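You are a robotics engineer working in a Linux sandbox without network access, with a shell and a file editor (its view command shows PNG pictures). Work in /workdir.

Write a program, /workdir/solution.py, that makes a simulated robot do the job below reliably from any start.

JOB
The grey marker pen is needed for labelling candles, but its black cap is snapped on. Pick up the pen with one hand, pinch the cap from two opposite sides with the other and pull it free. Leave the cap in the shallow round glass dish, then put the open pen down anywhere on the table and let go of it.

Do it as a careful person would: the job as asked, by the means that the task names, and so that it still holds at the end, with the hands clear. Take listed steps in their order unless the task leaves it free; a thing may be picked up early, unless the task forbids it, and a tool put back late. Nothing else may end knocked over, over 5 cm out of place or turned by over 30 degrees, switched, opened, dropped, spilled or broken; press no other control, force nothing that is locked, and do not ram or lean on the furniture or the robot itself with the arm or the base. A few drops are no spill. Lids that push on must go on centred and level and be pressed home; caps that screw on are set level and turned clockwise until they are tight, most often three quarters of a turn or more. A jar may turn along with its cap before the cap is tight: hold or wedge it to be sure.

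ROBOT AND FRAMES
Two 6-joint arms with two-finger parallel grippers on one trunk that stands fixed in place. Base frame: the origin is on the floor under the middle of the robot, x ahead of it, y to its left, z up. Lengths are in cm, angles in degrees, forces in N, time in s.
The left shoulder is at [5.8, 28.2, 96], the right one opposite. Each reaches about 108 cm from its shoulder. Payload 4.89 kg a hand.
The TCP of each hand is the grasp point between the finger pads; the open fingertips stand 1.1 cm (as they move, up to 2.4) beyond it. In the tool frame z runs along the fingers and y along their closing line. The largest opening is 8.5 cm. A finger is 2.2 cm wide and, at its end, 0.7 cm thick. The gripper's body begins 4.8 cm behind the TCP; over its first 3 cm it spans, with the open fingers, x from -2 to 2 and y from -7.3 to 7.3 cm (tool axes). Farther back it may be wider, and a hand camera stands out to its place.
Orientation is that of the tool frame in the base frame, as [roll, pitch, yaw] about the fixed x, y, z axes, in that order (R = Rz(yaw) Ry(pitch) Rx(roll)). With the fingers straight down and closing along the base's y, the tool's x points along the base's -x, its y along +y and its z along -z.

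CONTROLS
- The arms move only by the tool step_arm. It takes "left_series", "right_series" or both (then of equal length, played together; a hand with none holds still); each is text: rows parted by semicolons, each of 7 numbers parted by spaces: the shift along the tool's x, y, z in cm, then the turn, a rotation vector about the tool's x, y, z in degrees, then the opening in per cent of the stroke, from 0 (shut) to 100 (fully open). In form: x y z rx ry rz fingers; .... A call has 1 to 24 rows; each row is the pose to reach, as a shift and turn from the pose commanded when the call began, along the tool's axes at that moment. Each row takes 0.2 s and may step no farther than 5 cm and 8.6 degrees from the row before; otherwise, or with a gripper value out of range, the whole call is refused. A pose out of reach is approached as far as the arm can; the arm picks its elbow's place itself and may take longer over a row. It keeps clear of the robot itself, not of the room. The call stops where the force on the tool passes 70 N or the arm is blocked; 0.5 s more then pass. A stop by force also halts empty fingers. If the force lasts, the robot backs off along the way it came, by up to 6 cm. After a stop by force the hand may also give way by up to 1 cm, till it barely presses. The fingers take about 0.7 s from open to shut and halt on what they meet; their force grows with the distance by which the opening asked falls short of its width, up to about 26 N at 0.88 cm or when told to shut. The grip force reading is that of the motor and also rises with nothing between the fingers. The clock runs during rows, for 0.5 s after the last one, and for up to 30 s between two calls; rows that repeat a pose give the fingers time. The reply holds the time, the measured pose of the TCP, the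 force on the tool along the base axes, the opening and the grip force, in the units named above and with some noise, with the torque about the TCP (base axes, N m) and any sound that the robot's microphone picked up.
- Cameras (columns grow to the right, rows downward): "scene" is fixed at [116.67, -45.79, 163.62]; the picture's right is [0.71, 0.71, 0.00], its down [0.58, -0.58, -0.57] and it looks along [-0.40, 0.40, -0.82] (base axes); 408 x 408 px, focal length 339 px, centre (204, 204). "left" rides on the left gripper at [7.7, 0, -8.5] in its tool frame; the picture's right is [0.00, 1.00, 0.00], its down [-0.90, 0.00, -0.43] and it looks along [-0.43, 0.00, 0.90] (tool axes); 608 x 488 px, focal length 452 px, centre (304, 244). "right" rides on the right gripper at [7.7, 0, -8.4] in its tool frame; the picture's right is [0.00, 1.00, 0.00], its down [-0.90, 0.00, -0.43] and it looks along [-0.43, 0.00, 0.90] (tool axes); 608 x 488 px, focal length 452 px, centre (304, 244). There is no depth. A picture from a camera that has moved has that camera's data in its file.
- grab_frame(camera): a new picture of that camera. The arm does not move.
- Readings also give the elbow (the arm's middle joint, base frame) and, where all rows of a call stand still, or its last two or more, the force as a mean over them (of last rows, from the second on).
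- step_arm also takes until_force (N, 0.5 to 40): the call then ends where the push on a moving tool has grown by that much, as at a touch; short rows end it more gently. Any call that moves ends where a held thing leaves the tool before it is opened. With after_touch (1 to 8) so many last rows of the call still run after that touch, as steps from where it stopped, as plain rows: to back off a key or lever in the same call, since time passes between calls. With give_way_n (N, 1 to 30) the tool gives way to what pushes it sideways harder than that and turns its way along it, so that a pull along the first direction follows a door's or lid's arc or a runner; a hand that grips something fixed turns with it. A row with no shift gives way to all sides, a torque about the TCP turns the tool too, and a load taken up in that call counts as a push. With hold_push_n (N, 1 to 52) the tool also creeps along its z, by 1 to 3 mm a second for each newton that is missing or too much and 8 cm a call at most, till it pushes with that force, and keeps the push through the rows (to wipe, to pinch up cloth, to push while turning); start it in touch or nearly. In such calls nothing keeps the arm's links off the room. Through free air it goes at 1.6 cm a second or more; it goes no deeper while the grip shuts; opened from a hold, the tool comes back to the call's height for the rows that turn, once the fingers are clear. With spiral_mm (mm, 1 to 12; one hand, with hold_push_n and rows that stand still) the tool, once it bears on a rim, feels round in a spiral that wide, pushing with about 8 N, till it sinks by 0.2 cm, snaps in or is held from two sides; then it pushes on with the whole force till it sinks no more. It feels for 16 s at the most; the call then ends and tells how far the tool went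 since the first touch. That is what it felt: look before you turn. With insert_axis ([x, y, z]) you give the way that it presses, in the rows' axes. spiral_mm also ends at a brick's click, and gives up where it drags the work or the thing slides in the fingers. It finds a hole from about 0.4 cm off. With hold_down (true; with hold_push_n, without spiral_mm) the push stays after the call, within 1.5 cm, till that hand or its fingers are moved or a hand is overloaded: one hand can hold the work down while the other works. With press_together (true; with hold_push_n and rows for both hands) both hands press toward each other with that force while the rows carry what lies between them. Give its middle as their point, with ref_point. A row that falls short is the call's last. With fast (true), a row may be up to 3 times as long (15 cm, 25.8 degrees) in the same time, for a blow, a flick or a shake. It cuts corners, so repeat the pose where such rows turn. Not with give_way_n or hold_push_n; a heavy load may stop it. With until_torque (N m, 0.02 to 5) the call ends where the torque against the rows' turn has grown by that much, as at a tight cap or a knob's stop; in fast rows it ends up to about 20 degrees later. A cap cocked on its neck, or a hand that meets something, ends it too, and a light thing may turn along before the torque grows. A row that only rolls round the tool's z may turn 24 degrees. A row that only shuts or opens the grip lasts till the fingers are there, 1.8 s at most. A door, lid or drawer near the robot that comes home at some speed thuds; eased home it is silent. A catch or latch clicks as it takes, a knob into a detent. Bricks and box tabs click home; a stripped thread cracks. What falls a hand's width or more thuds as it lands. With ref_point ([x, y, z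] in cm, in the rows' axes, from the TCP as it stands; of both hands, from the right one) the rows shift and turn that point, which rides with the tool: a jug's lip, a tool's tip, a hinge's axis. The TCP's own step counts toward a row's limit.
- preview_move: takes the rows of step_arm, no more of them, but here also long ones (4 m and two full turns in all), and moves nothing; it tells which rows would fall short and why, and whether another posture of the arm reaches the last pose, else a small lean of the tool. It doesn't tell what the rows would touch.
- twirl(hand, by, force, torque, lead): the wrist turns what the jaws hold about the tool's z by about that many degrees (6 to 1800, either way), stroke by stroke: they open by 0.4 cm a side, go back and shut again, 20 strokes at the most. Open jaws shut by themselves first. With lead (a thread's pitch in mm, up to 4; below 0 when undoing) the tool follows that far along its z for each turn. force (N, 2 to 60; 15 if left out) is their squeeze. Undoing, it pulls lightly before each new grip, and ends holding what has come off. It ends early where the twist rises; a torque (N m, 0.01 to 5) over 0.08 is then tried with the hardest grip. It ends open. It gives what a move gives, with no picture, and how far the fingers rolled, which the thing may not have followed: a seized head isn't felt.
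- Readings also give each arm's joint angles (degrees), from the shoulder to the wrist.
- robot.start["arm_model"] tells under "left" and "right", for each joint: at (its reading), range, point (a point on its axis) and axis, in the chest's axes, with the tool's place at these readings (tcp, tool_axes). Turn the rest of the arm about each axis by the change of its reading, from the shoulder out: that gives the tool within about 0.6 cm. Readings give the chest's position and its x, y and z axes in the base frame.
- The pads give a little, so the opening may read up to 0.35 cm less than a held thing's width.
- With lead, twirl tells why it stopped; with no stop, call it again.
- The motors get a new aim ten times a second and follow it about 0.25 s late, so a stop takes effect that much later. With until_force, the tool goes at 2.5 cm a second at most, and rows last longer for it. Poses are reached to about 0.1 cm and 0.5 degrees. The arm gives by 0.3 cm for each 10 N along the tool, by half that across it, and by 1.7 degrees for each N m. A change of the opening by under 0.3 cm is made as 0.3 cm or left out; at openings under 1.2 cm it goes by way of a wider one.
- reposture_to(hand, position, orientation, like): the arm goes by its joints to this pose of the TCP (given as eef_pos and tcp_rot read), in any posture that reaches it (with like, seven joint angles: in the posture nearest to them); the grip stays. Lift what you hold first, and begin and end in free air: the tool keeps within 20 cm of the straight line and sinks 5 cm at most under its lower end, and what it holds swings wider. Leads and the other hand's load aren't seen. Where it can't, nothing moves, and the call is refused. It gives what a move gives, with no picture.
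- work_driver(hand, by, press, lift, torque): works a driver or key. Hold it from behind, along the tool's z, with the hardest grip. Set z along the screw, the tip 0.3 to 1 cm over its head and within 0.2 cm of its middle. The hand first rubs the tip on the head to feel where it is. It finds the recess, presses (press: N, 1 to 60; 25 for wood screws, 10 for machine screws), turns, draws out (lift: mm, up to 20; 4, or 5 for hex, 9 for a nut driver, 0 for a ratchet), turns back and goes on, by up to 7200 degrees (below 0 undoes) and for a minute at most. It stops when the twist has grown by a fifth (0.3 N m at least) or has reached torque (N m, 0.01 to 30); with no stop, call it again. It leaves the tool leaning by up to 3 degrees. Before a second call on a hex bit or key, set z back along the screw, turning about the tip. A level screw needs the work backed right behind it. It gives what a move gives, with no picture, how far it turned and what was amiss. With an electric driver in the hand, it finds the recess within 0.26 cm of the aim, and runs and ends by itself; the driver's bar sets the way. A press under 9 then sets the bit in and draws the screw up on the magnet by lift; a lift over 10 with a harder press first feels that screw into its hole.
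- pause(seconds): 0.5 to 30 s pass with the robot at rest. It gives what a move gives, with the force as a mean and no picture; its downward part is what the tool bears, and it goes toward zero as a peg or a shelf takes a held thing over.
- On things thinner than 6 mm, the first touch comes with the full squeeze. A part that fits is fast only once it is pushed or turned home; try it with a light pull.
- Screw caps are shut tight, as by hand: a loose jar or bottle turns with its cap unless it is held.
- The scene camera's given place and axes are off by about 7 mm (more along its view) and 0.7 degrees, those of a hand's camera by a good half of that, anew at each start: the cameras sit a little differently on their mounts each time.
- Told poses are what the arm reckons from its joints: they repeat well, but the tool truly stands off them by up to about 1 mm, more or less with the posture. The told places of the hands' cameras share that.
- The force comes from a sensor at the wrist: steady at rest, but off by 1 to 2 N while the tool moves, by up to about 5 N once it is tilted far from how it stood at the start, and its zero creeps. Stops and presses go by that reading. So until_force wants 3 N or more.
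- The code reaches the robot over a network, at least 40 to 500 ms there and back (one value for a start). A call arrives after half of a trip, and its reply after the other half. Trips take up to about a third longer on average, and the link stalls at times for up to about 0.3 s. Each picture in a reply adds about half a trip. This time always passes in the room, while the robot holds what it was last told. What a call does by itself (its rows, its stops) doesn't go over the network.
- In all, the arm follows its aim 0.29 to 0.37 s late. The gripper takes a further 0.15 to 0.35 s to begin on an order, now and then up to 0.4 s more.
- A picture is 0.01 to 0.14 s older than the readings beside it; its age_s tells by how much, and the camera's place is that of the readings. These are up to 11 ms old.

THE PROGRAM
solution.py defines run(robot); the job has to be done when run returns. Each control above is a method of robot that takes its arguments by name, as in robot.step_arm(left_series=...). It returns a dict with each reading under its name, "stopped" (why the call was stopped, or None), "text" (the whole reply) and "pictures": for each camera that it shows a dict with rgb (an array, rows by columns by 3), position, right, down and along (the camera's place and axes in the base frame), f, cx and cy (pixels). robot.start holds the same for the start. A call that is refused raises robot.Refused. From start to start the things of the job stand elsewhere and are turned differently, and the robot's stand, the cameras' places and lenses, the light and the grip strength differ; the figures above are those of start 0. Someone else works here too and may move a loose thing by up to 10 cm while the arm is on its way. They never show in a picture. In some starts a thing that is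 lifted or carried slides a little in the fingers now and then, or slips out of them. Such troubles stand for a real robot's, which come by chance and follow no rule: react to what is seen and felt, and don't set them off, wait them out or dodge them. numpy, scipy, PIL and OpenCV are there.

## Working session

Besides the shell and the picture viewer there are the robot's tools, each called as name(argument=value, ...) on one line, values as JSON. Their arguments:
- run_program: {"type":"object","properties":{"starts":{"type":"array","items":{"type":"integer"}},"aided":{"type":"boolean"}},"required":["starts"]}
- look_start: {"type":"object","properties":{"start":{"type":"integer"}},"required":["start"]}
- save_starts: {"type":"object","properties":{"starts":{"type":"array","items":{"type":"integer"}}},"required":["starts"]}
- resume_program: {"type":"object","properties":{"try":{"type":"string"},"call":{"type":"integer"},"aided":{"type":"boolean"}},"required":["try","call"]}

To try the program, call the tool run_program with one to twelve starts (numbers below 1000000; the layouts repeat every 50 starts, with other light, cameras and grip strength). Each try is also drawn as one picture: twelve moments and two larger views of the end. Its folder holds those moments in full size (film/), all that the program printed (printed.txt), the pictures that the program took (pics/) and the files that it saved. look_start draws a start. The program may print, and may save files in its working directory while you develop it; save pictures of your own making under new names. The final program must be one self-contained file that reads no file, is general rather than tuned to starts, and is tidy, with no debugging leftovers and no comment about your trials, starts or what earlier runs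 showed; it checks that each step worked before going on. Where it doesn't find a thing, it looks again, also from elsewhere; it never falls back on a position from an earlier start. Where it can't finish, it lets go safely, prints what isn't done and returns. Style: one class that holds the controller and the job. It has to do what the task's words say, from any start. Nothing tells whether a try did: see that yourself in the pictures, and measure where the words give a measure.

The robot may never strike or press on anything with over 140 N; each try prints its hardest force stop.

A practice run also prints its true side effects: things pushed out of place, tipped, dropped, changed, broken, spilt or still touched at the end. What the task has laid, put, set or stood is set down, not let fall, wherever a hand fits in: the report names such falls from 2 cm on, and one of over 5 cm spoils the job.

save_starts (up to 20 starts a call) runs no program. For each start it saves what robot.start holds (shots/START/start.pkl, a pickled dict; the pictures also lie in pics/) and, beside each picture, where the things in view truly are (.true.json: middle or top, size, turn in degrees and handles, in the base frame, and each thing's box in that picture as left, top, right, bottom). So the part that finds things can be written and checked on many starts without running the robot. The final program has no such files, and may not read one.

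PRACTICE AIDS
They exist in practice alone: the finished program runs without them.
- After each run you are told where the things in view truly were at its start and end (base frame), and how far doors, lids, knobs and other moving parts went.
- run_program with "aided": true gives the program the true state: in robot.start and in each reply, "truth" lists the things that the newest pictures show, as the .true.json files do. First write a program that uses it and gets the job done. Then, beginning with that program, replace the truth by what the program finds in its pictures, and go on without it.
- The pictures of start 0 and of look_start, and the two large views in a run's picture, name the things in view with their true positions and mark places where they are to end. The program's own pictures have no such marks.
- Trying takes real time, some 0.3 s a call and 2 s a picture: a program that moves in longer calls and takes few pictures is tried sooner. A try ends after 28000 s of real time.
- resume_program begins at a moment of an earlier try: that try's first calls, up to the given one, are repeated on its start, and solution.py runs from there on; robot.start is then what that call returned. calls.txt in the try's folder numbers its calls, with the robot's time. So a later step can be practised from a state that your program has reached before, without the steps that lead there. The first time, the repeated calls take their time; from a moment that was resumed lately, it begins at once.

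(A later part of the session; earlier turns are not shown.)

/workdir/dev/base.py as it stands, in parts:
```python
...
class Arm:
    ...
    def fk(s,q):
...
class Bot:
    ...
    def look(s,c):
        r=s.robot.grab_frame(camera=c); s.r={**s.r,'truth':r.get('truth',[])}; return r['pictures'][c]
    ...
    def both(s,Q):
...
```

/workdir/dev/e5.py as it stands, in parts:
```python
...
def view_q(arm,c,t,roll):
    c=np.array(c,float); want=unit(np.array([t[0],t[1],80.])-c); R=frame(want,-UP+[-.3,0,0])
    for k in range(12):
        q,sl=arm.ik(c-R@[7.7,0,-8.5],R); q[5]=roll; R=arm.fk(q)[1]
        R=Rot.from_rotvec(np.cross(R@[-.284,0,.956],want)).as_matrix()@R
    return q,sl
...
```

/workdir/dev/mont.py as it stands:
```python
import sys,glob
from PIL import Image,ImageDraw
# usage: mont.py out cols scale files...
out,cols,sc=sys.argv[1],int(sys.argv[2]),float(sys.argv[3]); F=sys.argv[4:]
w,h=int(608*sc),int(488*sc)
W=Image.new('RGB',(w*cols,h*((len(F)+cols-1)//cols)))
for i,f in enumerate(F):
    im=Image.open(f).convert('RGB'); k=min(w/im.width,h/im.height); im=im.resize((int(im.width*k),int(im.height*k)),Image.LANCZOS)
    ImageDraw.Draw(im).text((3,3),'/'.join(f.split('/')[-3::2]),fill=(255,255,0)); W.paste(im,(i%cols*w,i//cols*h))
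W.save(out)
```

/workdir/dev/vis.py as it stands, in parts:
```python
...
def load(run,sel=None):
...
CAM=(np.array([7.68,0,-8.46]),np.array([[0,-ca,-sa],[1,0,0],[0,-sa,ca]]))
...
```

```bash
cd /workdir; ls; ls dev runs 2>/dev/null | head -100; cat dev/base.py
```

```text
dev
pics
runs
shots
solution.py
start0
dev:
010_start0.pkl
010_start18.pkl
010_start4.pkl
010_start7.pkl
base.py
cal.pkl
e1.py
e2.py
e3.py
e4.py
e5.py
mont.py
vis.py

runs:
002_start0
005_start13
006_start13
007_start13
008_start13
009_start6
010_start0
010_start11
010_start16
010_start18
010_start2
010_start4
010_start7
010_start9
import numpy as np, pickle, cv2
from scipy.spatial.transform import Rotation as Rot
np.set_printoptions(precision=2,suppress=True,linewidth=160)
UP=np.array([0,0,1.])
def unit(v):
    v=np.asarray(v,float); return v/np.linalg.norm(v,axis=-1,keepdims=True)
def dot(a,b): return (a*b).sum(-1)
def rotm(axis,deg):
    return Rot.from_rotvec(unit(axis)*np.radians(deg)).as_matrix()
def frame(z,x):
    z=unit(z); x=np.asarray(x,float); x=unit(x-z*dot(x,z)[...,None]); return np.stack([x,np.cross(z,x),z],-1)
def heading(yaw,dip):
    yaw,dip=np.broadcast_arrays(np.radians(yaw),np.radians(dip))
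    return np.stack([np.cos(yaw)*np.cos(dip),np.sin(yaw)*np.cos(dip),-np.sin(dip)],-1)
class Arm:
    UPPER,FORE,SIDE,WRIST,TOOL=42.5,39.2,13.4,10.0,24.2
    def __init__(s,start,hand):
        m=start['arm_model'][hand]; s.s=1 if hand=='right' else -1
        s.base=np.array(start['chest position'])+m['point'][0]; s.rng=np.array(m['range'])[[0,1,3,4,5,6]]
    def fk(s,q):
        q=np.radians(q); yaw=s.s*q[...,0]; o=0*yaw
        e=np.stack([np.cos(yaw),np.sin(yaw),o],-1); n=np.cross(UP,e)
        d=lambda a: e*np.sin(a)[...,None]+UP*np.cos(a)[...,None]
        el=s.base+s.UPPER*d(q[...,1]); w1=el+s.FORE*d(q[...,1]+q[...,2]); u=d(q[...,1]+q[...,2]-q[...,3]+np.pi/2)
        w2=w1+s.s*s.SIDE*n; w3=w2+s.WRIST*u
        z=np.sin(q[...,4:5])*np.cross(n,u)+s.s*np.cos(q[...,4:5])*n
        x=-np.cos(q[...,5:6])*u-s.s*np.sin(q[...,5:6])*np.cross(z,u)
        return w3+s.TOOL*z,np.stack([x,np.cross(z,x),z],-1),np.stack([el,w1,w2,w3],-2)
    def ik(s,p,R):
        x,z=R[...,0],R[...,2]; w=p-s.TOOL*z-s.base
        yaw=np.arctan2(w[...,1],w[...,0])-np.arcsin(np.clip(s.s*s.SIDE/np.hypot(w[...,0],w[...,1]),-1,1))
        e=np.stack([np.cos(yaw),np.sin(yaw),0*yaw],-1); n=np.cross(UP,e)
        u=unit(np.cross(z,n)); w1=w-s.WRIST*u; r,h=dot(w1,e),w1[...,2]; L=np.hypot(r,h)
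        elbow=np.arccos(np.clip((L*L-s.UPPER**2-s.FORE**2)/(2*s.UPPER*s.FORE),-1,1))
        sh=np.arctan2(r,h)-np.arctan2(s.FORE*np.sin(elbow),s.UPPER+s.FORE*np.cos(elbow))
        q5=sh+elbow+np.pi/2-np.arctan2(dot(u,e),u[...,2])
        q=np.degrees(np.stack([s.s*yaw,sh,elbow,q5,np.arccos(np.clip(s.s*dot(z,n),-1,1)),np.arctan2(-s.s*dot(x,np.cross(z,u)),-dot(x,u))],-1))
        return q,s.UPPER+s.FORE-L
class Bot:
    def __init__(s,robot):
        s.robot=robot; s.r=robot.start; s.arm={h:Arm(robot.start,h) for h in('left','right')}; s.grip={'left':100,'right':100}
    def pose(s,h):
        return np.array(s.r[h+'_eef_pos']),Rot.from_euler('xyz',s.r[h+'_tcp_rot'],degrees=True).as_matrix()
    def q(s,h): return np.array(s.r[h+'_joint angles'])[[0,1,3,4,5,6]]
    def play(s,h,P,Rs,**kw):
        for i in range(0,len(P),24):
            p0,R0=s.pose(h)
            rows=[np.r_[R0.T@(p-p0),Rot.from_matrix(R0.T@R).as_rotvec(degrees=True),s.grip[h]] for p,R in zip(P[i:i+24],Rs[i:i+24])]
            s.r=s.robot.step_arm(**{h+'_series':';'.join(' '.join('%.3f'%v for v in r) for r in rows)},**kw)
            if s.r['stopped']: print('STOP',s.r['stopped']); break
        for l in s.r['text'].split('\n'):
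            if not l.startswith(('left_','right_','chest','time_s')) and 'joints allow' not in l: print('  >>',l)
    def line(s,h,p,R=None,step=3,turn=6,**kw):
        p0,R0=s.pose(h); R=R0 if R is None else R; w=Rot.from_matrix(R0.T@R).as_rotvec()
        n=int(max(1,np.ceil(np.linalg.norm(p-p0)/step),np.ceil(np.degrees(np.linalg.norm(w))/turn))); t=np.arange(1,n+1)[:,None]/n
        s.play(h,p0+t*(p-p0),R0@Rot.from_rotvec(t*w).as_matrix(),**kw)
    def swing(s,h,p,R,roll=None):
        a=s.arm[h]; q1,sl=a.ik(np.array(p,float),R); q0=s.q(h)
        print('swing',h,q1,'slack %.1f'%sl)
        q1=np.clip(q1,a.rng[:,0]+1,a.rng[:,1]-1)
        for n in range(1,200):
            P,Rs,_=a.fk(q0+(q1-q0)*np.linspace(0,1,n+1)[:,None])
            if np.linalg.norm(np.diff(P,axis=0),axis=1).max()<4 and Rot.from_matrix(Rs[1:]@Rs[:-1].transpose(0,2,1)).magnitude().max()<np.radians(7): break
        s.play(h,P[1:],Rs[1:])
    def fingers(s,h,g,n=1):
        s.grip[h]=g
        s.r=s.robot.step_arm(**{h+'_series':';'.join(['0 0 0 0 0 0 %.1f'%g]*n)})
        print(h,'fingers',g,s.r[h+'_gripper_width'],s.r[h+'_grip_force'])
    def look(s,c):
        r=s.robot.grab_frame(camera=c); s.r={**s.r,'truth':r.get('truth',[])}; return r['pictures'][c]
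    def truth(s,name):
        for t in s.r.get('truth',[]):
            if t['name']==name: return {k:v for k,v in t.items() if k in('centre','yaw','tilt')}
    def show(s,h,tag=''):
        print(tag,h,s.r['time_s'],s.r[h+'_eef_pos'],s.r[h+'_tcp_rot'],'F',s.r[h+'_contact_force'],'w',s.r[h+'_gripper_width'],s.r[h+'_grip_force'],s.q(h))
    def both(s,Q):
        q0={h:s.q(h) for h in Q}
        for n in range(1,200):
            F={h:s.arm[h].fk(q0[h]+(Q[h]-q0[h])*np.linspace(0,1,n+1)[:,None]) for h in Q}
            if all(np.linalg.norm(np.diff(P,axis=0),axis=1).max()<4 and Rot.from_matrix(Rs[1:]@Rs[:-1].transpose(0,2,1)).magnitude().max()<np.radians(7.5) for P,Rs,_ in F.values()): break
        for i in range(1,n+1,20):
            kw={}
            for h in Q:
                p0,R0=s.pose(h)
                rows=[np.r_[R0.T@(p-p0),Rot.from_matrix(R0.T@R).as_rotvec(degrees=True),s.grip[h]] for p,R in zip(F[h][0][i:i+20],F[h][1][i:i+20])]
                kw[h+'_series']=';'.join(' '.join('%.3f'%v for v in r) for r in rows)
            s.r=s.robot.step_arm(**kw)
            for l in s.r['text'].split('\n'):
                if not l.startswith(('left_','right_','chest','time_s')) and 'joints allow' not in l: print('  >>',l)
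```

```bash
cd /workdir; cat dev/vis.py; cat dev/e5.py
```

```text
import glob,json,time,itertools
from types import SimpleNamespace
from scipy.optimize import least_squares
from scipy import ndimage
exec(open('/workdir/dev/base.py').read())
def load(run,sel=None):
    V=[]
    for f in sorted(glob.glob(f'/workdir/runs/{run}/pics/*.png')):
        if '/000_' in f or 'scene' in f: continue
        j=json.load(open(f[:-4]+'.json')); rgb=cv2.imread(f)[...,::-1].copy()
        v=SimpleNamespace(rgb=rgb,hand=f.split('_')[-1][:-4],told=(np.array(j['position']),Rot.from_matrix(np.column_stack([j['right'],j['down'],j['along']])).as_matrix()),f=j['f'],c=np.array([j['cx']-.5,j['cy']-.5]),name=f.split('/')[-1])
        v.pos,v.R=v.told; v.grey=cv2.cvtColor(rgb,cv2.COLOR_RGB2GRAY)
        m=np.ones(v.grey.shape,np.uint8); poly=np.array([[-1,350],[95,298],[150,298],[150,385],[105,490],[-1,490]])
        cv2.fillPoly(m,[poly,poly*[-1,1]+[608,0]],0); v.mask=m
        V.append(v)
    return V
def truth(st):
    T={}
    for c in ['scene','left','right']:
        for t in json.load(open(f'/workdir/shots/{st%50}/pics/000_{c}.true.json'))['things']: T[t['name']]=np.array(t['centre'])
    return T
def project(v,P):
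    d=(P-v.pos)@v.R
    return d[...,:2]/np.maximum(d[...,2:],1e-3)*v.f+v.c
def rays(v,uv):
    d=(np.asarray(uv,float)-v.c)/v.f
    return np.concatenate([d,np.ones_like(d[...,:1])],-1)@v.R.T
def mount(v,x):
    v.pos=v.told[0]+v.told[1]@x[:3]; v.R=v.told[1]@Rot.from_rotvec(x[3:],degrees=True).as_matrix()
def calibrate(V):
    sift=cv2.SIFT_create(900,contrastThreshold=0.02); K=[]
    for v in V:
        k,d=sift.detectAndCompute(v.grey,v.mask); K.append((np.array([p.pt for p in k])-.25,d))
    pairs=[]; bf=cv2.BFMatcher()
    def gap(i,j,a,b):
        A,B=rays(V[i],a),rays(V[j],b); t=V[j].pos-V[i].pos
        na,nb=np.cross(t,A),np.cross(t,B)
        return dot(na,B)*V[i].f/np.sqrt(((na@V[j].R[:,:2])**2).sum(1)+((nb@V[i].R[:,:2])**2).sum(1))
    for i,j in itertools.combinations(range(len(V)),2):
        if not 4<np.linalg.norm(V[i].pos-V[j].pos)<40: continue
        m=[a for a,b in bf.knnMatch(K[i][1],K[j][1],2) if a.distance<.7*b.distance]
        if len(m)<8: continue
        a,b=K[i][0][[x.queryIdx for x in m]],K[j][0][[x.trainIdx for x in m]]
        ok=np.abs(gap(i,j,a,b))<15
        if ok.sum()>=8: pairs.append((i,j,a[ok],b[ok]))
    X={h:np.zeros(6) for h in('left','right')}
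    def res(w):
        for v in V: mount(v,np.r_[X[v.hand][:3],w[:3] if v.hand=='left' else w[3:]])
        return np.concatenate([gap(*p) for p in pairs]+[w])
    w=np.zeros(6)
    for sc in (1.5,.5,.4):
        for h in X: X[h][:3]=fit_fingers([v for v in V if v.hand==h],X[h])[0]
        w=least_squares(res,w,loss='cauchy',f_scale=sc,max_nfev=12).x; X['left'][3:]=w[:3]; X['right'][3:]=w[3:]
    r=res(w); return np.r_[X['left'],X['right']],len(r),np.median(np.abs(r))
from scipy.optimize import minimize
def sample(img,uv):
    sh=uv.shape[:-1]; uv=uv.reshape(-1,2).astype(np.float32); n=len(uv); pad=-n%1024
    uv=np.concatenate([uv,np.zeros((pad,2),np.float32)]).reshape(-1,1024,2)
    return cv2.remap(img,uv,None,cv2.INTER_LINEAR).reshape((-1,)+img.shape[2:])[:n].reshape(sh+img.shape[2:])
def slopes(img):
    return np.stack([cv2.Sobel(img,cv2.CV_32F,1,0),cv2.Sobel(img,cv2.CV_32F,0,1)],-1)/8
ca,sa=np.cos(np.radians(25.49)),np.sin(np.radians(25.49))
CAM=(np.array([7.68,0,-8.46]),np.array([[0,-ca,-sa],[1,0,0],[0,-sa,ca]]))
def fit_fingers(W,x):
    G=np.median([slopes(np.log(v.grey+np.float32(12))) for v in W],0).astype(np.float32)
    v=SimpleNamespace(told=CAM,f=W[0].f,c=W[0].c); t=np.linspace(0,1,12)[:,None]; P=[];Q=[]
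    for a,b,out in (((-1.1,4.26,.4),(-1.1,4.26,-1.6),(0,-1,0)),((.5,4.26,1.1),(-.5,4.26,1.1),(0,-1,0)),((.93,4.35,.93),(.93,4.9,.93),(1,0,1))):
        for s in(1,-1):
            P.append((a+t*np.subtract(b,a))*[1,s,1]); Q.append(np.multiply(out,[1,s,1]))
    P=np.array(P); mount(v,x); U=project(v,P); T=unit(U[:,-1]-U[:,0]); N=T[:,::-1]*[1,-1]
    N*=np.sign(dot(N,project(v,P[:,0]+.1*np.array(Q))-U[:,0]))[:,None]
    def score(t,G):
        d=(P-(CAM[0]+t@CAM[1].T)[...,None,None,:])@v.R
        return np.sqrt(np.maximum(dot(sample(G,d[...,:2]/d[...,2:]*v.f+v.c),N[:,None]),0)).mean((-1,-2))
    g=np.arange(-1.2,1.21,.08); T=np.stack(np.meshgrid(g,g,g),-1).reshape(-1,3); t=T[np.argmax(score(T,cv2.GaussianBlur(G,(0,0),2.5)))]
    g=np.arange(-.12,.121,.015); T=t+np.stack(np.meshgrid(g,g,g),-1).reshape(-1,3); s=score(T,cv2.GaussianBlur(G,(0,0),1)); 
    return T[np.argmax(s)],s.max()

def loadc(run):
    V=load(run); C=pickle.load(open('/workdir/dev/cal.pkl','rb'))
    if run not in C:
        C[run]=calibrate(V[:24])[0]; pickle.dump(C,open('/workdir/dev/cal.pkl','wb'))
    x=C[run]
    for v in V: mount(v,x[:6] if v.hand=='left' else x[6:])
    return V
def on_plane(v,uv,z):
    r=rays(v,uv); return v.pos+r*((z-v.pos[2])/np.minimum(r[...,2],-1e-3))[...,None]
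def plane_map(v,z):
    K=np.array([[v.f,0,v.c[0]],[0,v.f,v.c[1]],[0,0,1]])
    return K@v.R.T@np.array([[1,0,-v.pos[0]],[0,1,-v.pos[1]],[0,0,z-v.pos[2]]])
def stereo(V,scale=.67,win=7):
    S=np.array([[scale,0,scale/2-.5],[0,scale,scale/2-.5],[0,0,1]]); N=[];E=[]
    for v in V:
        g=np.log(cv2.resize(cv2.GaussianBlur(v.grey.astype(np.float32),(0,0),.6),None,fx=scale,fy=scale,interpolation=cv2.INTER_AREA)+25)
        d=g-cv2.GaussianBlur(g,(0,0),2.5); s=np.sqrt(cv2.blur(d*d,(win,win)))
        m=cv2.resize(v.mask,g.shape[::-1],interpolation=cv2.INTER_NEAREST)
        N.append((d/np.sqrt(s*s+.008**2)*m).astype(np.float32)); G=np.linalg.norm(slopes(g),axis=-1)
        E.append((G>.018)&(G>.7*cv2.dilate(G,np.ones((3,3))))&(cv2.erode(m,np.ones((9,9)))>0))
    size=N[0].shape[::-1]; clouds=[]
    probe=np.stack(np.meshgrid(np.linspace(30,578,8),np.linspace(20,400,6)),-1).reshape(-1,2)
    for i,v in enumerate(V):
        P=on_plane(v,probe,82); sc=[]
        for j,w in enumerate(V):
            u=project(w,P); b=np.linalg.norm(w.pos-v.pos)
            sc.append(0 if b<5 else sample(w.mask,u).mean()/max(b,11))
        nb=np.argsort(sc)[::-1][:6]
        Z=v.pos[2]-1/np.linspace(1/(v.pos[2]-70),1/max(v.pos[2]-104,14),130)
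        vv,uu=np.nonzero(E[i]); C=np.empty((len(Z),len(nb),len(uu)),np.float32); idx=vv*size[0]+uu
        for k,z in enumerate(Z):
            back=np.linalg.inv(S@plane_map(v,z))
            for n,j in enumerate(nb):
                w=cv2.warpPerspective(N[j],S@plane_map(V[j],z)@back,size,flags=cv2.INTER_LINEAR|cv2.WARP_INVERSE_MAP)
                C[k,n]=cv2.blur(w*N[i],(win,win)).ravel()[idx]/np.sqrt(cv2.blur(w*w,(win,win)).ravel()[idx]+.1)
        C/=np.sqrt(cv2.blur(N[i]**2,(win,win)).ravel()[idx]+.1)
        C=np.sort(C,1)[:,-4:].mean(1); k=C.argmax(0); best=C.max(0)
        far=np.abs(np.arange(len(Z))[:,None]-k)>3; second=np.where(far,C,0).max(0)
        ok=(best>.55)&(best-second>.08)&(k>0)&(k<len(Z)-1); k=k[ok]; cols=np.nonzero(ok)[0]
        a,b,c=C[k-1,cols],C[k,cols],C[k+1,cols]; z=np.interp(k+.5*(a-c)/(a-2*b+c-1e-6),np.arange(len(Z)),Z)
        clouds.append(on_plane(v,(np.c_[uu,vv][ok]+.5)/scale-.5,z))
    return clouds
from scipy.spatial import cKDTree
def fuse(clouds,need=2,r=.45):
    P=np.concatenate(clouds); n=sum(np.isfinite(cKDTree(c).query(P,distance_upper_bound=r)[0]).astype(int) for c in clouds if len(c))
    return P[n>need]
def hpic(P,k=6):
    H=np.zeros((75*k,115*k),np.float32); ij=((P[:,:2]-[60,-70])*k).astype(int); ok=(ij>=0).all(1)&(ij<H.shape).all(1)
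    np.maximum.at(H,(ij[ok,0],ij[ok,1]),P[ok,2]); H=cv2.dilate(H,np.ones((2,2)))
    im=cv2.applyColorMap(np.clip((H-73)*8.5,0,255).astype(np.uint8),cv2.COLORMAP_TURBO); im[H==0]=0
    return im[::-1,::-1].copy()
RIM_R,RIM_H=4.22,1.25
CAP,PEN,RAD=3.7,13.9,.55
def prep(v):
    if not hasattr(v,'log'):
        v.log=np.log(cv2.GaussianBlur(v.rgb.astype(np.float32),(0,0),.7)+20); v.lum=v.log.mean(-1)
        v.level=np.percentile(v.lum[v.mask>0],70)
    return v
def grid(lo,hi,step):
    return np.stack(np.meshgrid(np.arange(lo[0],hi[0],step),np.arange(lo[1],hi[1],step),indexing='ij'),-1)
def flatten(v,img,lo,shape,step,z,interp=cv2.INTER_LINEAR):
    M=plane_map(v,z)@np.array([[0,step,lo[0]],[step,0,lo[1]],[0,0,1]])
    return cv2.warpPerspective(img,M,shape[::-1],flags=interp|cv2.WARP_INVERSE_MAP)
def climb(score,x,spread,rounds=9,n=500,seed=0):
    rng=np.random.default_rng(seed); x=np.array(x,float); C=np.diag(np.square(spread)); best=x
    for k in range(rounds):
        X=rng.multivariate_normal(x,C,n); X[0]=best; s=score(X); top=X[np.argsort(s)[::-1][:n//12]]
        best=top[0]; C=.75*np.cov(top.T)*1.5+.12*C; x=top.mean(0)
    return best,s.max()
def ring_scores(V,X):
    a=np.linspace(0,2*np.pi,60,endpoint=False); D=np.c_[np.cos(a),np.sin(a),0*a]; S=[];W=[]
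    for v in V:
        U=[project(v,X[:,None]+D*(RIM_R+d)) for d in(-.3,0,.3)]; i,m,o=[sample(prep(v).lum,u) for u in U]
        w=sample(v.mask,U[0])*sample(v.mask,U[2]); S.append(np.tanh(np.maximum(np.minimum(i,o)-m,0)/.07)*w); W.append(w)
    return np.sum(S,(0,2))/(np.sum(W,(0,2))+25)
def find_dish(V,lo,hi,z):
    step=.15; shape=grid(lo,hi,step).shape[:2]; a=np.linspace(0,np.pi,20,endpoint=False); pad=int(RIM_R/step)+2
    F=[flatten(v,prep(v).lum,lo,shape,step,z) for v in V]; M=[flatten(v,cv2.erode(v.mask,np.ones((9,9)),borderValue=0),lo,shape,step,z,cv2.INTER_NEAREST) for v in V]
    shift=lambda im,d: cv2.warpAffine(im,np.array([[1,0,-d[1]/step],[0,1,-d[0]/step]]),shape[::-1])
    total=0; seen=np.sum(M,0).astype(np.float32)
    for d in np.c_[np.cos(a),np.sin(a)]:
        r=sum(np.tanh(np.maximum(np.minimum(shift(f,.3*d),shift(f,-.3*d))-f,0)/.07)*m for f,m in zip(F,M))/(seen+.5)
        r=np.minimum(cv2.dilate(r,np.ones((2,2))),.55); total=total+shift(r,RIM_R*d)+shift(r,-RIM_R*d)
    out=[]
    for k in range(4):
        i=np.unravel_index(total.argmax(),shape); c=np.r_[np.array(lo)+np.array(i)*step,z]; raw=total[i]/40
        cv2.circle(total,(int(i[1]),int(i[0])),15,0,-1)
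        W=[v for v in V if sample(v.mask,project(v,c[None]))[0]]
        if len(W)<2: continue
        W=sorted(W,key=lambda v:np.linalg.norm(v.pos-c))[:8]
        out.append(climb(lambda X:ring_scores(W,X),c,[.15,.15,.25],6,150)+(raw,))
    return sorted(out,key=lambda o:-o[1])
def pen_scores(V,X,width,barrel=True,parts=False):
    """X: cap centre, yaw and dip of the way from the cap to the rear end"""
    c,a=X[:,None,:3],heading(X[:,3],X[:,4])[:,None]; out=[]
    tc=np.linspace(-1.2,1.65,6)[:,None]; tb=np.linspace(2.3,11.2,14)[:,None]; te=np.array([-.25,0,.25])[:,None]
    for v in V:
        prep(v); look=unit(c-v.pos); n=unit(np.cross(a,look)); e=np.maximum(width,1.3*np.linalg.norm(c-v.pos,axis=-1,keepdims=True)/v.f)
        slant=dot(a,look)[...,None]; lean=np.sqrt(1-slant**2); bulge=.45*slant/lean
        def step(P,d,img):
            o,i=project(v,P+d),project(v,P-d); w=sample(v.mask,o)*sample(v.mask,i)
            return sample(img,o)-sample(img,i),w
        S=[];W=[]
        def add(x,w,k): S.append((x*w).mean(1)*k); W.append(w.mean(1)*k)
        for s in(1,-1):
            x,w=step(c+a*tc+s*n*(RAD+.03),s*n*e,v.lum); add(np.tanh(x/.6),w,1)
        x,w=step(c+a*(CAP/2-bulge)+n*te,a*e/lean,v.lum) if barrel else step(c+a*(CAP/2+np.abs(bulge))+n*te,a*e/lean,v.lum); add(np.tanh(x/.6),w,.7)
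        x,w=step(c-a*(CAP/2+np.abs(bulge)*.8)+n*te,-a*e/lean,v.lum); add(np.tanh(x/.6),w,.7)
        if barrel:
            for s in(1,-1):
                x,w=step(c+a*tb+s*n*(RAD-.02),s*n*e*.8,v.log); add(np.tanh(np.linalg.norm(x*[.5,.3,.5]+(x-x.mean(-1,keepdims=True))*2,axis=-1)/.2),w,1.2)
            u=project(v,c+a*tb); w=sample(v.mask,u); add(np.clip((sample(v.lum,u)-v.level+.9)/.4,-1,1),w,.6)
        u=project(v,c+a*tc); w=sample(v.mask,u); add(np.clip((v.level-.6-sample(v.lum,u))/.4,-1,1),w,1)
        out.append((np.sum(S,0),np.sum(W,0)))
    S,W=np.transpose(out,(1,0,2))
    if parts: return S/(W+.3)
    return S.sum(0)/(W.sum(0)+.3*len(V))
def fit_pen(V,x,spread,barrel=True):
    spread=np.array(spread,float)
    for width,k in((.35,1),(.16,.35),(.08,.15)):
        x,s=climb(lambda X:pen_scores(V,X,width,barrel),x,spread*k,6,360)
    return x,pen_scores(V,x[None],.16,barrel)[0]
def cap_spots(V,lo,hi,heights):
    step=.25; shape=grid(lo,hi,step).shape[:2]; spots=[]
    D=[np.clip((prep(v).level-.45-v.lum)/.5,0,1).astype(np.float32) for v in V]
    yy=grid((-3,-3),(3.01,3.01),step); K=[]
    for yaw in range(0,180,15):
        u,w=np.abs(yy@heading(yaw,0)[:2]),np.abs(yy@heading(yaw+90,0)[:2]); inner=(u<1.6)&(w<.4); outer=(u<2.9)&(w<1.4)&((w>.85)|(u>2.2))
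        K.append((inner/inner.sum()-outer/outer.sum()).astype(np.float32))
    best=np.zeros(shape); arg=np.zeros(shape+(2,))
    for z in heights:
        M=np.array([flatten(v,v.mask,lo,shape,step,z,cv2.INTER_NEAREST) for v in V]); n=M.sum(0)
        dark=(sum(flatten(v,d,lo,shape,step,z)*m for v,d,m in zip(V,D,M))/np.maximum(n,1)*(n>=2)).astype(np.float32)
        R=np.array([cv2.filter2D(dark,-1,k) for k in K]); r=R.max(0); up=r>best; best[up]=r[up]; arg[up]=np.stack([np.full(shape,z),R.argmax(0)*15],-1)[up]
    for k in range(6):
        i=np.unravel_index(best.argmax(),shape)
        if best[i]<.3: break
        spots.append(np.r_[np.array(lo)+np.array(i)*step,arg[i],best[i]]); cv2.circle(best,(int(i[1]),int(i[0])),7,0,-1)
    return spots
def find_pen(V,lo,hi,table,barrel=True):
    out=[]
    for s in cap_spots(V,lo,hi,table+np.arange(.5,14,.6)):
        W=sorted([v for v in V if sample(v.mask,project(v,s[None,:3]))[0]],key=lambda v:np.linalg.norm(v.pos-s[:3]))[:5]
        if len(W)<2: continue
        X=np.array([[*s[:3],s[3]+t+d,0] for t in(0,180) for d in range(-12,13,3)]); x=X[pen_scores(W,X,.35,barrel).argmax()]
        out.append(fit_pen(W,x,[.3,.3,.4,4,4],barrel)+(s[4],))
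    return sorted(out,key=lambda o:-o[1])
SURVEY={'right':[((68,-14,120),(98,-12),0),((68,-27,120),(98,-24),0),((68,-40,120),(98,-38),0),((80,-40,121),(102,-36),90),
                 ((86,-42,120),(104,-38),165),((86,-31,120),(104,-28),165),((86,-20,120),(104,-18),165),((86,-9,120),(104,-6),165),
                 ((97,-9,119),(112,-5),165),((97,-20,119),(112,-17),165),((97,-31,119),(112,-27),165),((97,-42,119),(110,-38),165)],
        'left':[((68,30,120),(94,24),0),((68,19,120),(94,12),0),((68,8,120),(96,2),0),((79,7,118),(100,0),-40),
                ((90,10,117),(104,0),-80),((82,18,117),(98,6),-80),((76,28,117),(92,14),-80),((84,38,117),(98,24),-80),
                ((94,36,117),(106,20),-80),((94,26,117),(106,10),-80),((92,17,116),(106,2),-80),((84,10,114),(98,2),-80)]}
def view_q(arm,c,t,roll):
    c=np.array(c,float); want=unit(np.array([t[0],t[1],80.])-c); R=frame(want,-UP+[-.3,0,0])
    for k in range(12):
        q,sl=arm.ik(c-R@[7.7,0,-8.5],R); q[5]=roll; R=arm.fk(q)[1]
        R=Rot.from_rotvec(np.cross(R@[-.284,0,.956],want)).as_matrix()@R
    return q,sl
def run(robot):
    b=Bot(robot)
    for k in range(12):
        b.both({h:view_q(b.arm[h],*SURVEY[h][k])[0] for h in SURVEY})
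        b.look('left'); b.look('right')
```

View /workdir/start0/pics/000_scene.png

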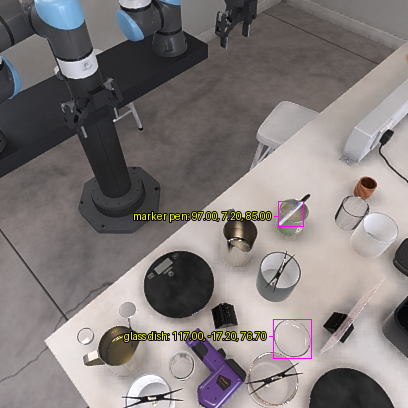

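```bash
cd /workdir; cat dev/e3.py; echo ------; cat dev/e4.py; ls runs/008_start13 runs/008_start13/pics; cat shots/13/pics/000_scene.true.json | head -c 2500
```

```text
def run(robot):
    b=Bot(robot); b.grip={'left':0,'right':40}
    if 'right_eef_pos' not in b.r: b.r=robot.pause(seconds=0.5)
    a=heading(35,0); T=np.array([78.3,5.2,92.25])-1.85*a
    pR,R=b.pose('right'); z=R[:,2]
    b.line('right',T+a*1.5-2.4*z,R,step=1.5); b.look('right'); b.show('right')
    b.fingers('right',0); b.show('right'); b.show('left'); b.look('right')
    for k in range(8):
        p,_=b.pose('right'); 
        b.play('right',[p-a*0.3],[R]); b.show('right')
    b.look('right'); print(b.truth('marker pen'),b.truth('marker cap'))
    p,_=b.pose('right'); b.line('right',p-a*3); b.look('right'); b.look('left'); b.show('right');b.show('left')
    print(b.truth('marker pen'),b.truth('marker cap'))
------
def run(robot):
    b=Bot(robot); b.grip={'left':0,'right':0}
    b.r=robot.pause(seconds=0.5)
    a=heading(35,0)
    pR,R=b.pose('right'); 
    goal=np.array([76.55,3.88,93.85])
    for d in (2.5,1.5,1.0,0.6):
        b.line('right',goal-a*d,R,step=.5); b.show('right')
    b.look('right'); print(b.truth('marker pen'),b.truth('marker cap'))
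    b.fingers('right',30); b.look('right'); print(b.truth('marker pen'),b.truth('marker cap'))
    b.line('right',goal-a*7+[0,0,1],R); b.look('right'); print(b.truth('marker pen'),b.truth('marker cap'))
    pL,RL=b.pose('left'); c=np.array([77.8,4.9,92.2]); y=np.cross(UP,a)
    for ang in (10,20,25,30,35,40,45,50,60):
        r=rotm(y,-ang); b.line('left',c+r@(pL-c)+np.array([0,0,-1]),r@RL); b.look('right'); print(ang,b.r['left_eef_pos'],b.truth('marker pen'),b.truth('marker cap'))
runs/008_start13:
calls.txt
film
film.png
pics
printed.txt
solution.py

runs/008_start13/pics:
043_right.json
043_right.png
045_right.json
045_right.png
047_right.json
047_right.png
049_right.json
049_right.png
052_right.json
052_right.png
054_right.json
054_right.png
056_right.json
056_right.png
058_right.json
058_right.png
061_right.json
061_right.png
063_right.json
063_right.png
065_right.json
065_right.png
067_right.json
067_right.png
{"time_s": 0.0, "things": [{"name": "marker pen", "centre": [92.0, 2.2, 85.0], "size": [1.1, 1.1, 12.5], "yaw": 0.0, "tilt": 90, "foot_top_z": [84.3, 85.7], "box": [206, 276, 267, 292]}, {"name": "glass dish", "centre": [105.0, -24.9, 76.7], "size": [8.7, 8.5, 1.3], "yaw": -90.0, "tilt": 0, "foot_top_z": [76.0, 77.3], "box": [41, 324, 95, 371]}, {"name": "round scale tare key", "centre": [76.4, -27.7, 77.8], "handles": [[76.4, -27.7, 77.9]], "moves": "slides", "axis": [0.0, 0.0, -1.0], "now": -0.0, "shut_open": [0.0, 0.1], "box": [108, 222, 117, 228]}, {"name": "round scale power key", "centre": [76.2, -36.2, 77.8], "handles": [[76.2, -36.2, 77.9]], "moves": "slides", "axis": [0.0, 0.0, -1.0], "now": -0.0, "shut_open": [0.0, 0.1], "box": [71, 216, 80, 221]}, {"name": "round scale", "centre": [82.7, -32.1, 76.9], "size": [18.5, 18.5, 1.8], "yaw": -92.0, "tilt":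 0, "foot_top_z": [76.0, 77.8], "box": [34, 213, 127, 280]}, {"name": "tall steel jug", "centre": [85.7, -13.6, 82.1], "size": [12.6, 9.3, 12.3], "yaw": -29.0, "tilt": 0, "foot_top_z": [76.0, 88.3], "handles": [[80.5, -10.7, 84.8]], "box": [127, 215, 189, 298]}, {"name": "marker cap", "centre": [91.9, 8.0, 85.0], "size": [1.3, 1.1, 3.7], "yaw": 0.0, "tilt": 90, "foot_top_z": [84.2, 85.8], "box": [266, 286, 289, 296]}]}
```

```bash
cd /workdir; cat > /tmp/t1.py <<'E'
exec(open('dev/vis.py').read())
exec(open('dev/e5.py').read())
st=pickle.load(open('shots/0/start.pkl','rb'))
print(st['arm_model']['right']['range'], st['arm_model']['left']['range'])
for h,s in(('right',-1),('left',1)):
  a=Arm(st,h)
  for c,t,roll in (((68,28.6,127),(84,28.6),0),((82,28.6,127),(94,28.6),168),((97,28.6,121),(111,28.6),168)):
    q,sl=view_q(a,(c[0],s*c[1],c[2]),(t[0],s*t[1]),roll*-s); p,R,J=a.fk(q); print(h,q,sl,p,R[:,2],J[1:].ravel())
for q in ([0,15,82,95,90,0],[0,17,80,65,90,168],[0,40,52,48,90,168]):
  a=Arm(st,'right'); p,R,J=a.fk(np.array(q,float)); cam=p+R@CAM[0]; d=R@CAM[1][:,2]; print(q,p,cam,d,cam+d*(76-cam[2])/d[2])
import glob
Z=[pickle.load(open(f,'rb')) for f in sorted(glob.glob('shots/*/start.pkl'))]
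print(np.ptp([z['left_eef_pos'] for z in Z],axis=0),np.ptp([z['right_eef_pos'] for z in Z],axis=0), np.ptp([z['chest position'] for z in Z],axis=0))
print(np.min([z['right_eef_pos'] for z in Z],axis=0),np.min([z['left_eef_pos'] for z in Z],axis=0),np.ptp([z['left_joint angles'] for z in Z],axis=0))
print(Z[0].keys())
E
python3 /tmp/t1.py; cat runs/006_start13/printed.txt | head -50
```

```text
[[-170.0, 170.0], [-95.0, 112.0], [0.0, 0.0], [2.0, 164.0], [-66.0, 273.0], [-170.0, 170.0], [-175.0, 175.0]] [[-170.0, 170.0], [-95.0, 112.0], [0.0, 0.0], [2.0, 164.0], [-66.0, 273.0], [-170.0, 170.0], [-175.0, 175.0]]
right [-0.   29.78 45.86 77.9  90.    0.  ] 6.4459119487996475 [ 76.03 -28.6  118.81] [ 0.04  0.   -1.  ] [ 65.08 -42.   142.6   65.08 -28.6  142.6   75.08 -28.6  142.99]
right [ -2.05  18.62  78.36 127.47  85.94 168.  ] 18.33651015969872 [ 79.83 -29.52 115.77] [ 0.51  0.05 -0.86] [ 58.44 -43.88 131.5   58.92 -30.49 131.5   67.53 -30.79 136.58]
right [ -1.72  41.73  54.19 130.93  85.89 168.  ] 8.949442010992371 [ 95.73 -29.55 109.64] [ 0.57  0.05 -0.82] [ 73.25 -44.02 123.67  73.65 -30.62 123.67  81.84 -30.87 129.41]
left [-0.   29.78 45.86 77.9  90.    0.  ] 6.4459119487996475 [ 76.03  28.6  118.81] [ 0.04 -0.   -1.  ] [ 65.08  42.   142.6   65.08  28.6  142.6   75.08  28.6  142.99]
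left [   2.04   19.93   76.58  127.     94.06 -168.  ] 17.542727829117993 [ 79.83  27.68 115.77] [ 0.51  0.05 -0.86] [ 59.4   40.1  131.5   58.92  26.71 131.5   67.53  26.4  136.58]
left [   1.71   43.08   51.85  129.94   94.11 -168.  ] 8.207044040514802 [ 95.73  27.65 109.64] [ 0.57  0.05 -0.82] [ 74.05  39.97 123.67  73.65  26.57 123.67  81.84  26.33 129.41]
[0, 15, 82, 95, 90, 0] [ 65.06 -28.6  107.73] [ 57.68 -28.6  116.45] [ 0.4   0.   -0.92] [ 75.26 -28.6   76.  ]
[0, 17, 80, 65, 90, 168] [ 52.99 -28.6  106.03] [ 63.84 -27.   109.23] [-0.84 -0.09 -0.54] [ 12.67 -32.48  76.  ]
[0, 40, 52, 48, 90, 168] [ 62.88 -28.6  102.82] [ 74.16 -27.   103.69] [-0.93 -0.09 -0.36] [  2.01 -33.95  76.  ]
[19.6  24.9  10.66] [20.76 22.89  9.71] [0.04 0.06 0.06]
[ 50.63 -37.85  99.38] [50.95 16.65 99.56] [25.2 26.3  0.  27.8 16.8  0.2 25.2]
dict_keys(['stopped', 'text', 'time_s', 'left_eef_pos', 'left_tcp_rot', 'left_contact_force', 'left_wrist_torque', 'left_gripper_width', 'left_grip_force', 'left_joint angles', 'left_elbow', 'right_eef_pos', 'right_tcp_rot', 'right_contact_force', 'right_wrist_torque', 'right_gripper_width', 'right_grip_force', 'right_joint angles', 'right_elbow', 'chest position', 'chest axes', 'pictures', 'arm_model'])
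swing left [ 20.98  45.14  69.63 159.61  94.22 -75.04] slack 14.6
at left 7.0 [91.16, -2.5, 85.82] [135.8, 7.5, 82.4] F [-1.3, 0.4, -1.8] w 3.85 0.0 [ 20.5  62.   58.6 165.3  93.7 -75.5]
left fingers 0 0.96 33.8
 left 8.6 [91.16, -2.48, 85.86] [135.7, 7.5, 82.4] F [-1.1, 0.0, -0.8] w 0.96 33.8 [ 20.5  62.   58.7 165.3  93.7 -75.5]
lifted left 9.7 [91.15, -2.5, 91.75] [135.8, 7.6, 82.4] F [-1.0, 1.1, -2.6] w 0.96 34.0 [ 20.5  57.6  57.9 160.1  93.7 -75.5]
{'centre': [91.9, 2.2, 91.0], 'yaw': 0.0, 'tilt': 89} {'centre': [91.7, 8.0, 91.1], 'yaw': 0.0, 'tilt': 89}
0 [ 0.15  0.11 -0.98] [ 14.09  54.04  43.65 104.75  98.01  48.35] 5.844775276344535
10 [ 0.05  0.25 -0.97] [ 15.97  62.66  25.57  87.31 104.52  49.9 ] 2.0215404979869334
20 [-0.04  0.38 -0.92] [ 17.64  75.36   0.    65.87 110.52  52.24] -1.7765617080231237
30 [-0.13  0.51 -0.85] [ 19.1   76.18   0.    57.43 115.95  55.35] -5.493492223010676
40 [-0.21  0.62 -0.75] [ 20.34  77.31   0.    48.52 120.73  59.27] -9.091397941556437
50 [-0.28  0.72 -0.63] [ 21.34  78.72   0.    39.08 124.81  64.01] -12.541804064098002
310 [ 0.58 -0.51 -0.63] [  3.6   45.05  84.59 173.88  61.75  55.02] 21.22769646827127
320 [ 0.51 -0.41 -0.75] [  5.57  43.34  80.36 159.96  68.9   51.2 ] 19.241785106710644
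330 [ 0.43 -0.3  -0.85] [  7.71  43.41  74.15 146.46  76.34  48.86] 16.48627319704984
340 [ 0.34 -0.17 -0.92] [  9.9   45.18  66.14 133.09  83.8   47.73] 13.209917516103246
350 [ 0.25 -0.03 -0.97] [ 12.05  48.65  56.2  119.41  91.07  47.61] 9.611937016262175
swing left [ 14.09  54.04  43.65 104.75  98.01  48.35] slack 5.8
{'centre': [83.1, 8.6, 92.1], 'yaw': 125.0, 'tilt': 89} {'centre': [78.3, 5.2, 92.2], 'yaw': 125.0, 'tilt': 89}
swing right [ 19.57  33.81  98.19 180.96  78.24 177.94] slack 28.1
 right 21.7 [72.6, 1.21, 97.06] [-175.2, -49.9, 28.6] F [-0.5, 0.2, -0.3] w 3.41 0.1 [ 19.7  33.9  98.2 181.1  78.4 174.2]
{'centre': [83.1, 8.6, 92.1], 'yaw': 125.0, 'tilt': 89} {'centre': [78.3, 5.2, 92.3], 'yaw': 125.0, 'tilt': 89}
```

```bash
cd /workdir; ls runs/007_start13/pics/*.png; python3 dev/mont.py /tmp/m.png 2 1 $(ls runs/007_start13/pics/*right.png | sed -n '1p;3p;4p') $(ls runs/007_start13/pics/*left.png | tail -1)
```

```text
runs/007_start13/pics/020_right.png
runs/007_start13/pics/022_right.png
runs/007_start13/pics/032_right.png
runs/007_start13/pics/035_right.png
runs/007_start13/pics/036_left.png
```

View /tmp/m.png

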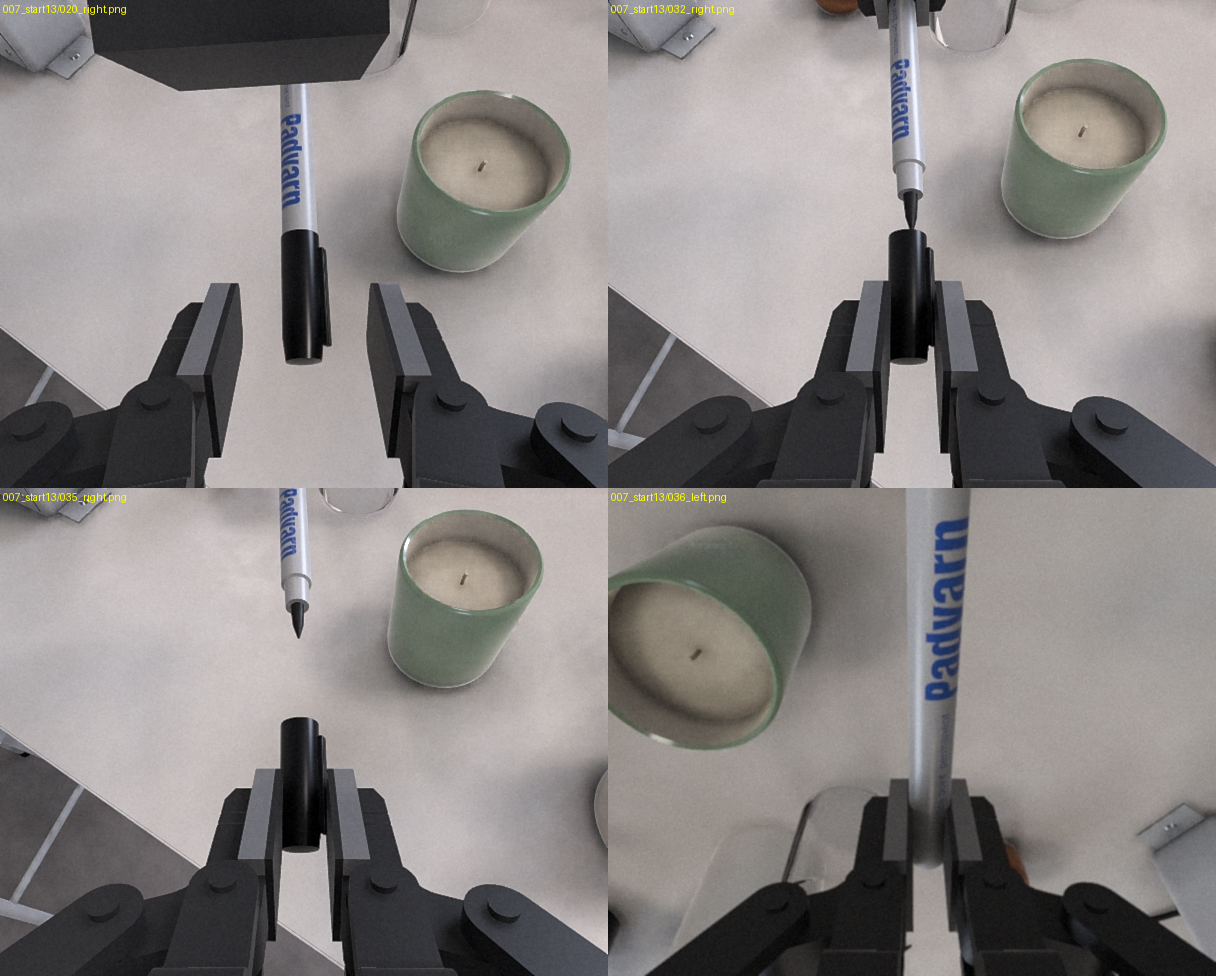

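```bash
cd /workdir; cat > /tmp/s.py <<'E'
def run(robot):
    b=Bot(robot)
    RINGS=(((22,59,83,90,0),11.5),((19,78,127,90,168),8.7),((42,54,131,90,168),7.3))
    b.both({h:np.array([-20,10,80,92,90,0.]) for h in('left','right')})
    for h in('right','left'):
        for i,(p,step) in enumerate(RINGS):
            for k in (np.arange(-1.9,2.2),np.arange(2.1,-2,-1))[i%2]:
                b.both({h:np.r_[k*step,p]*[1,1,1,1,1,b.arm[h].s]}); b.look(h)
        b.both({h:np.array([-20,10,80,92,90,0.])})
E
cat dev/base.py /tmp/s.py > solution.py
```

```text
(no output)
```

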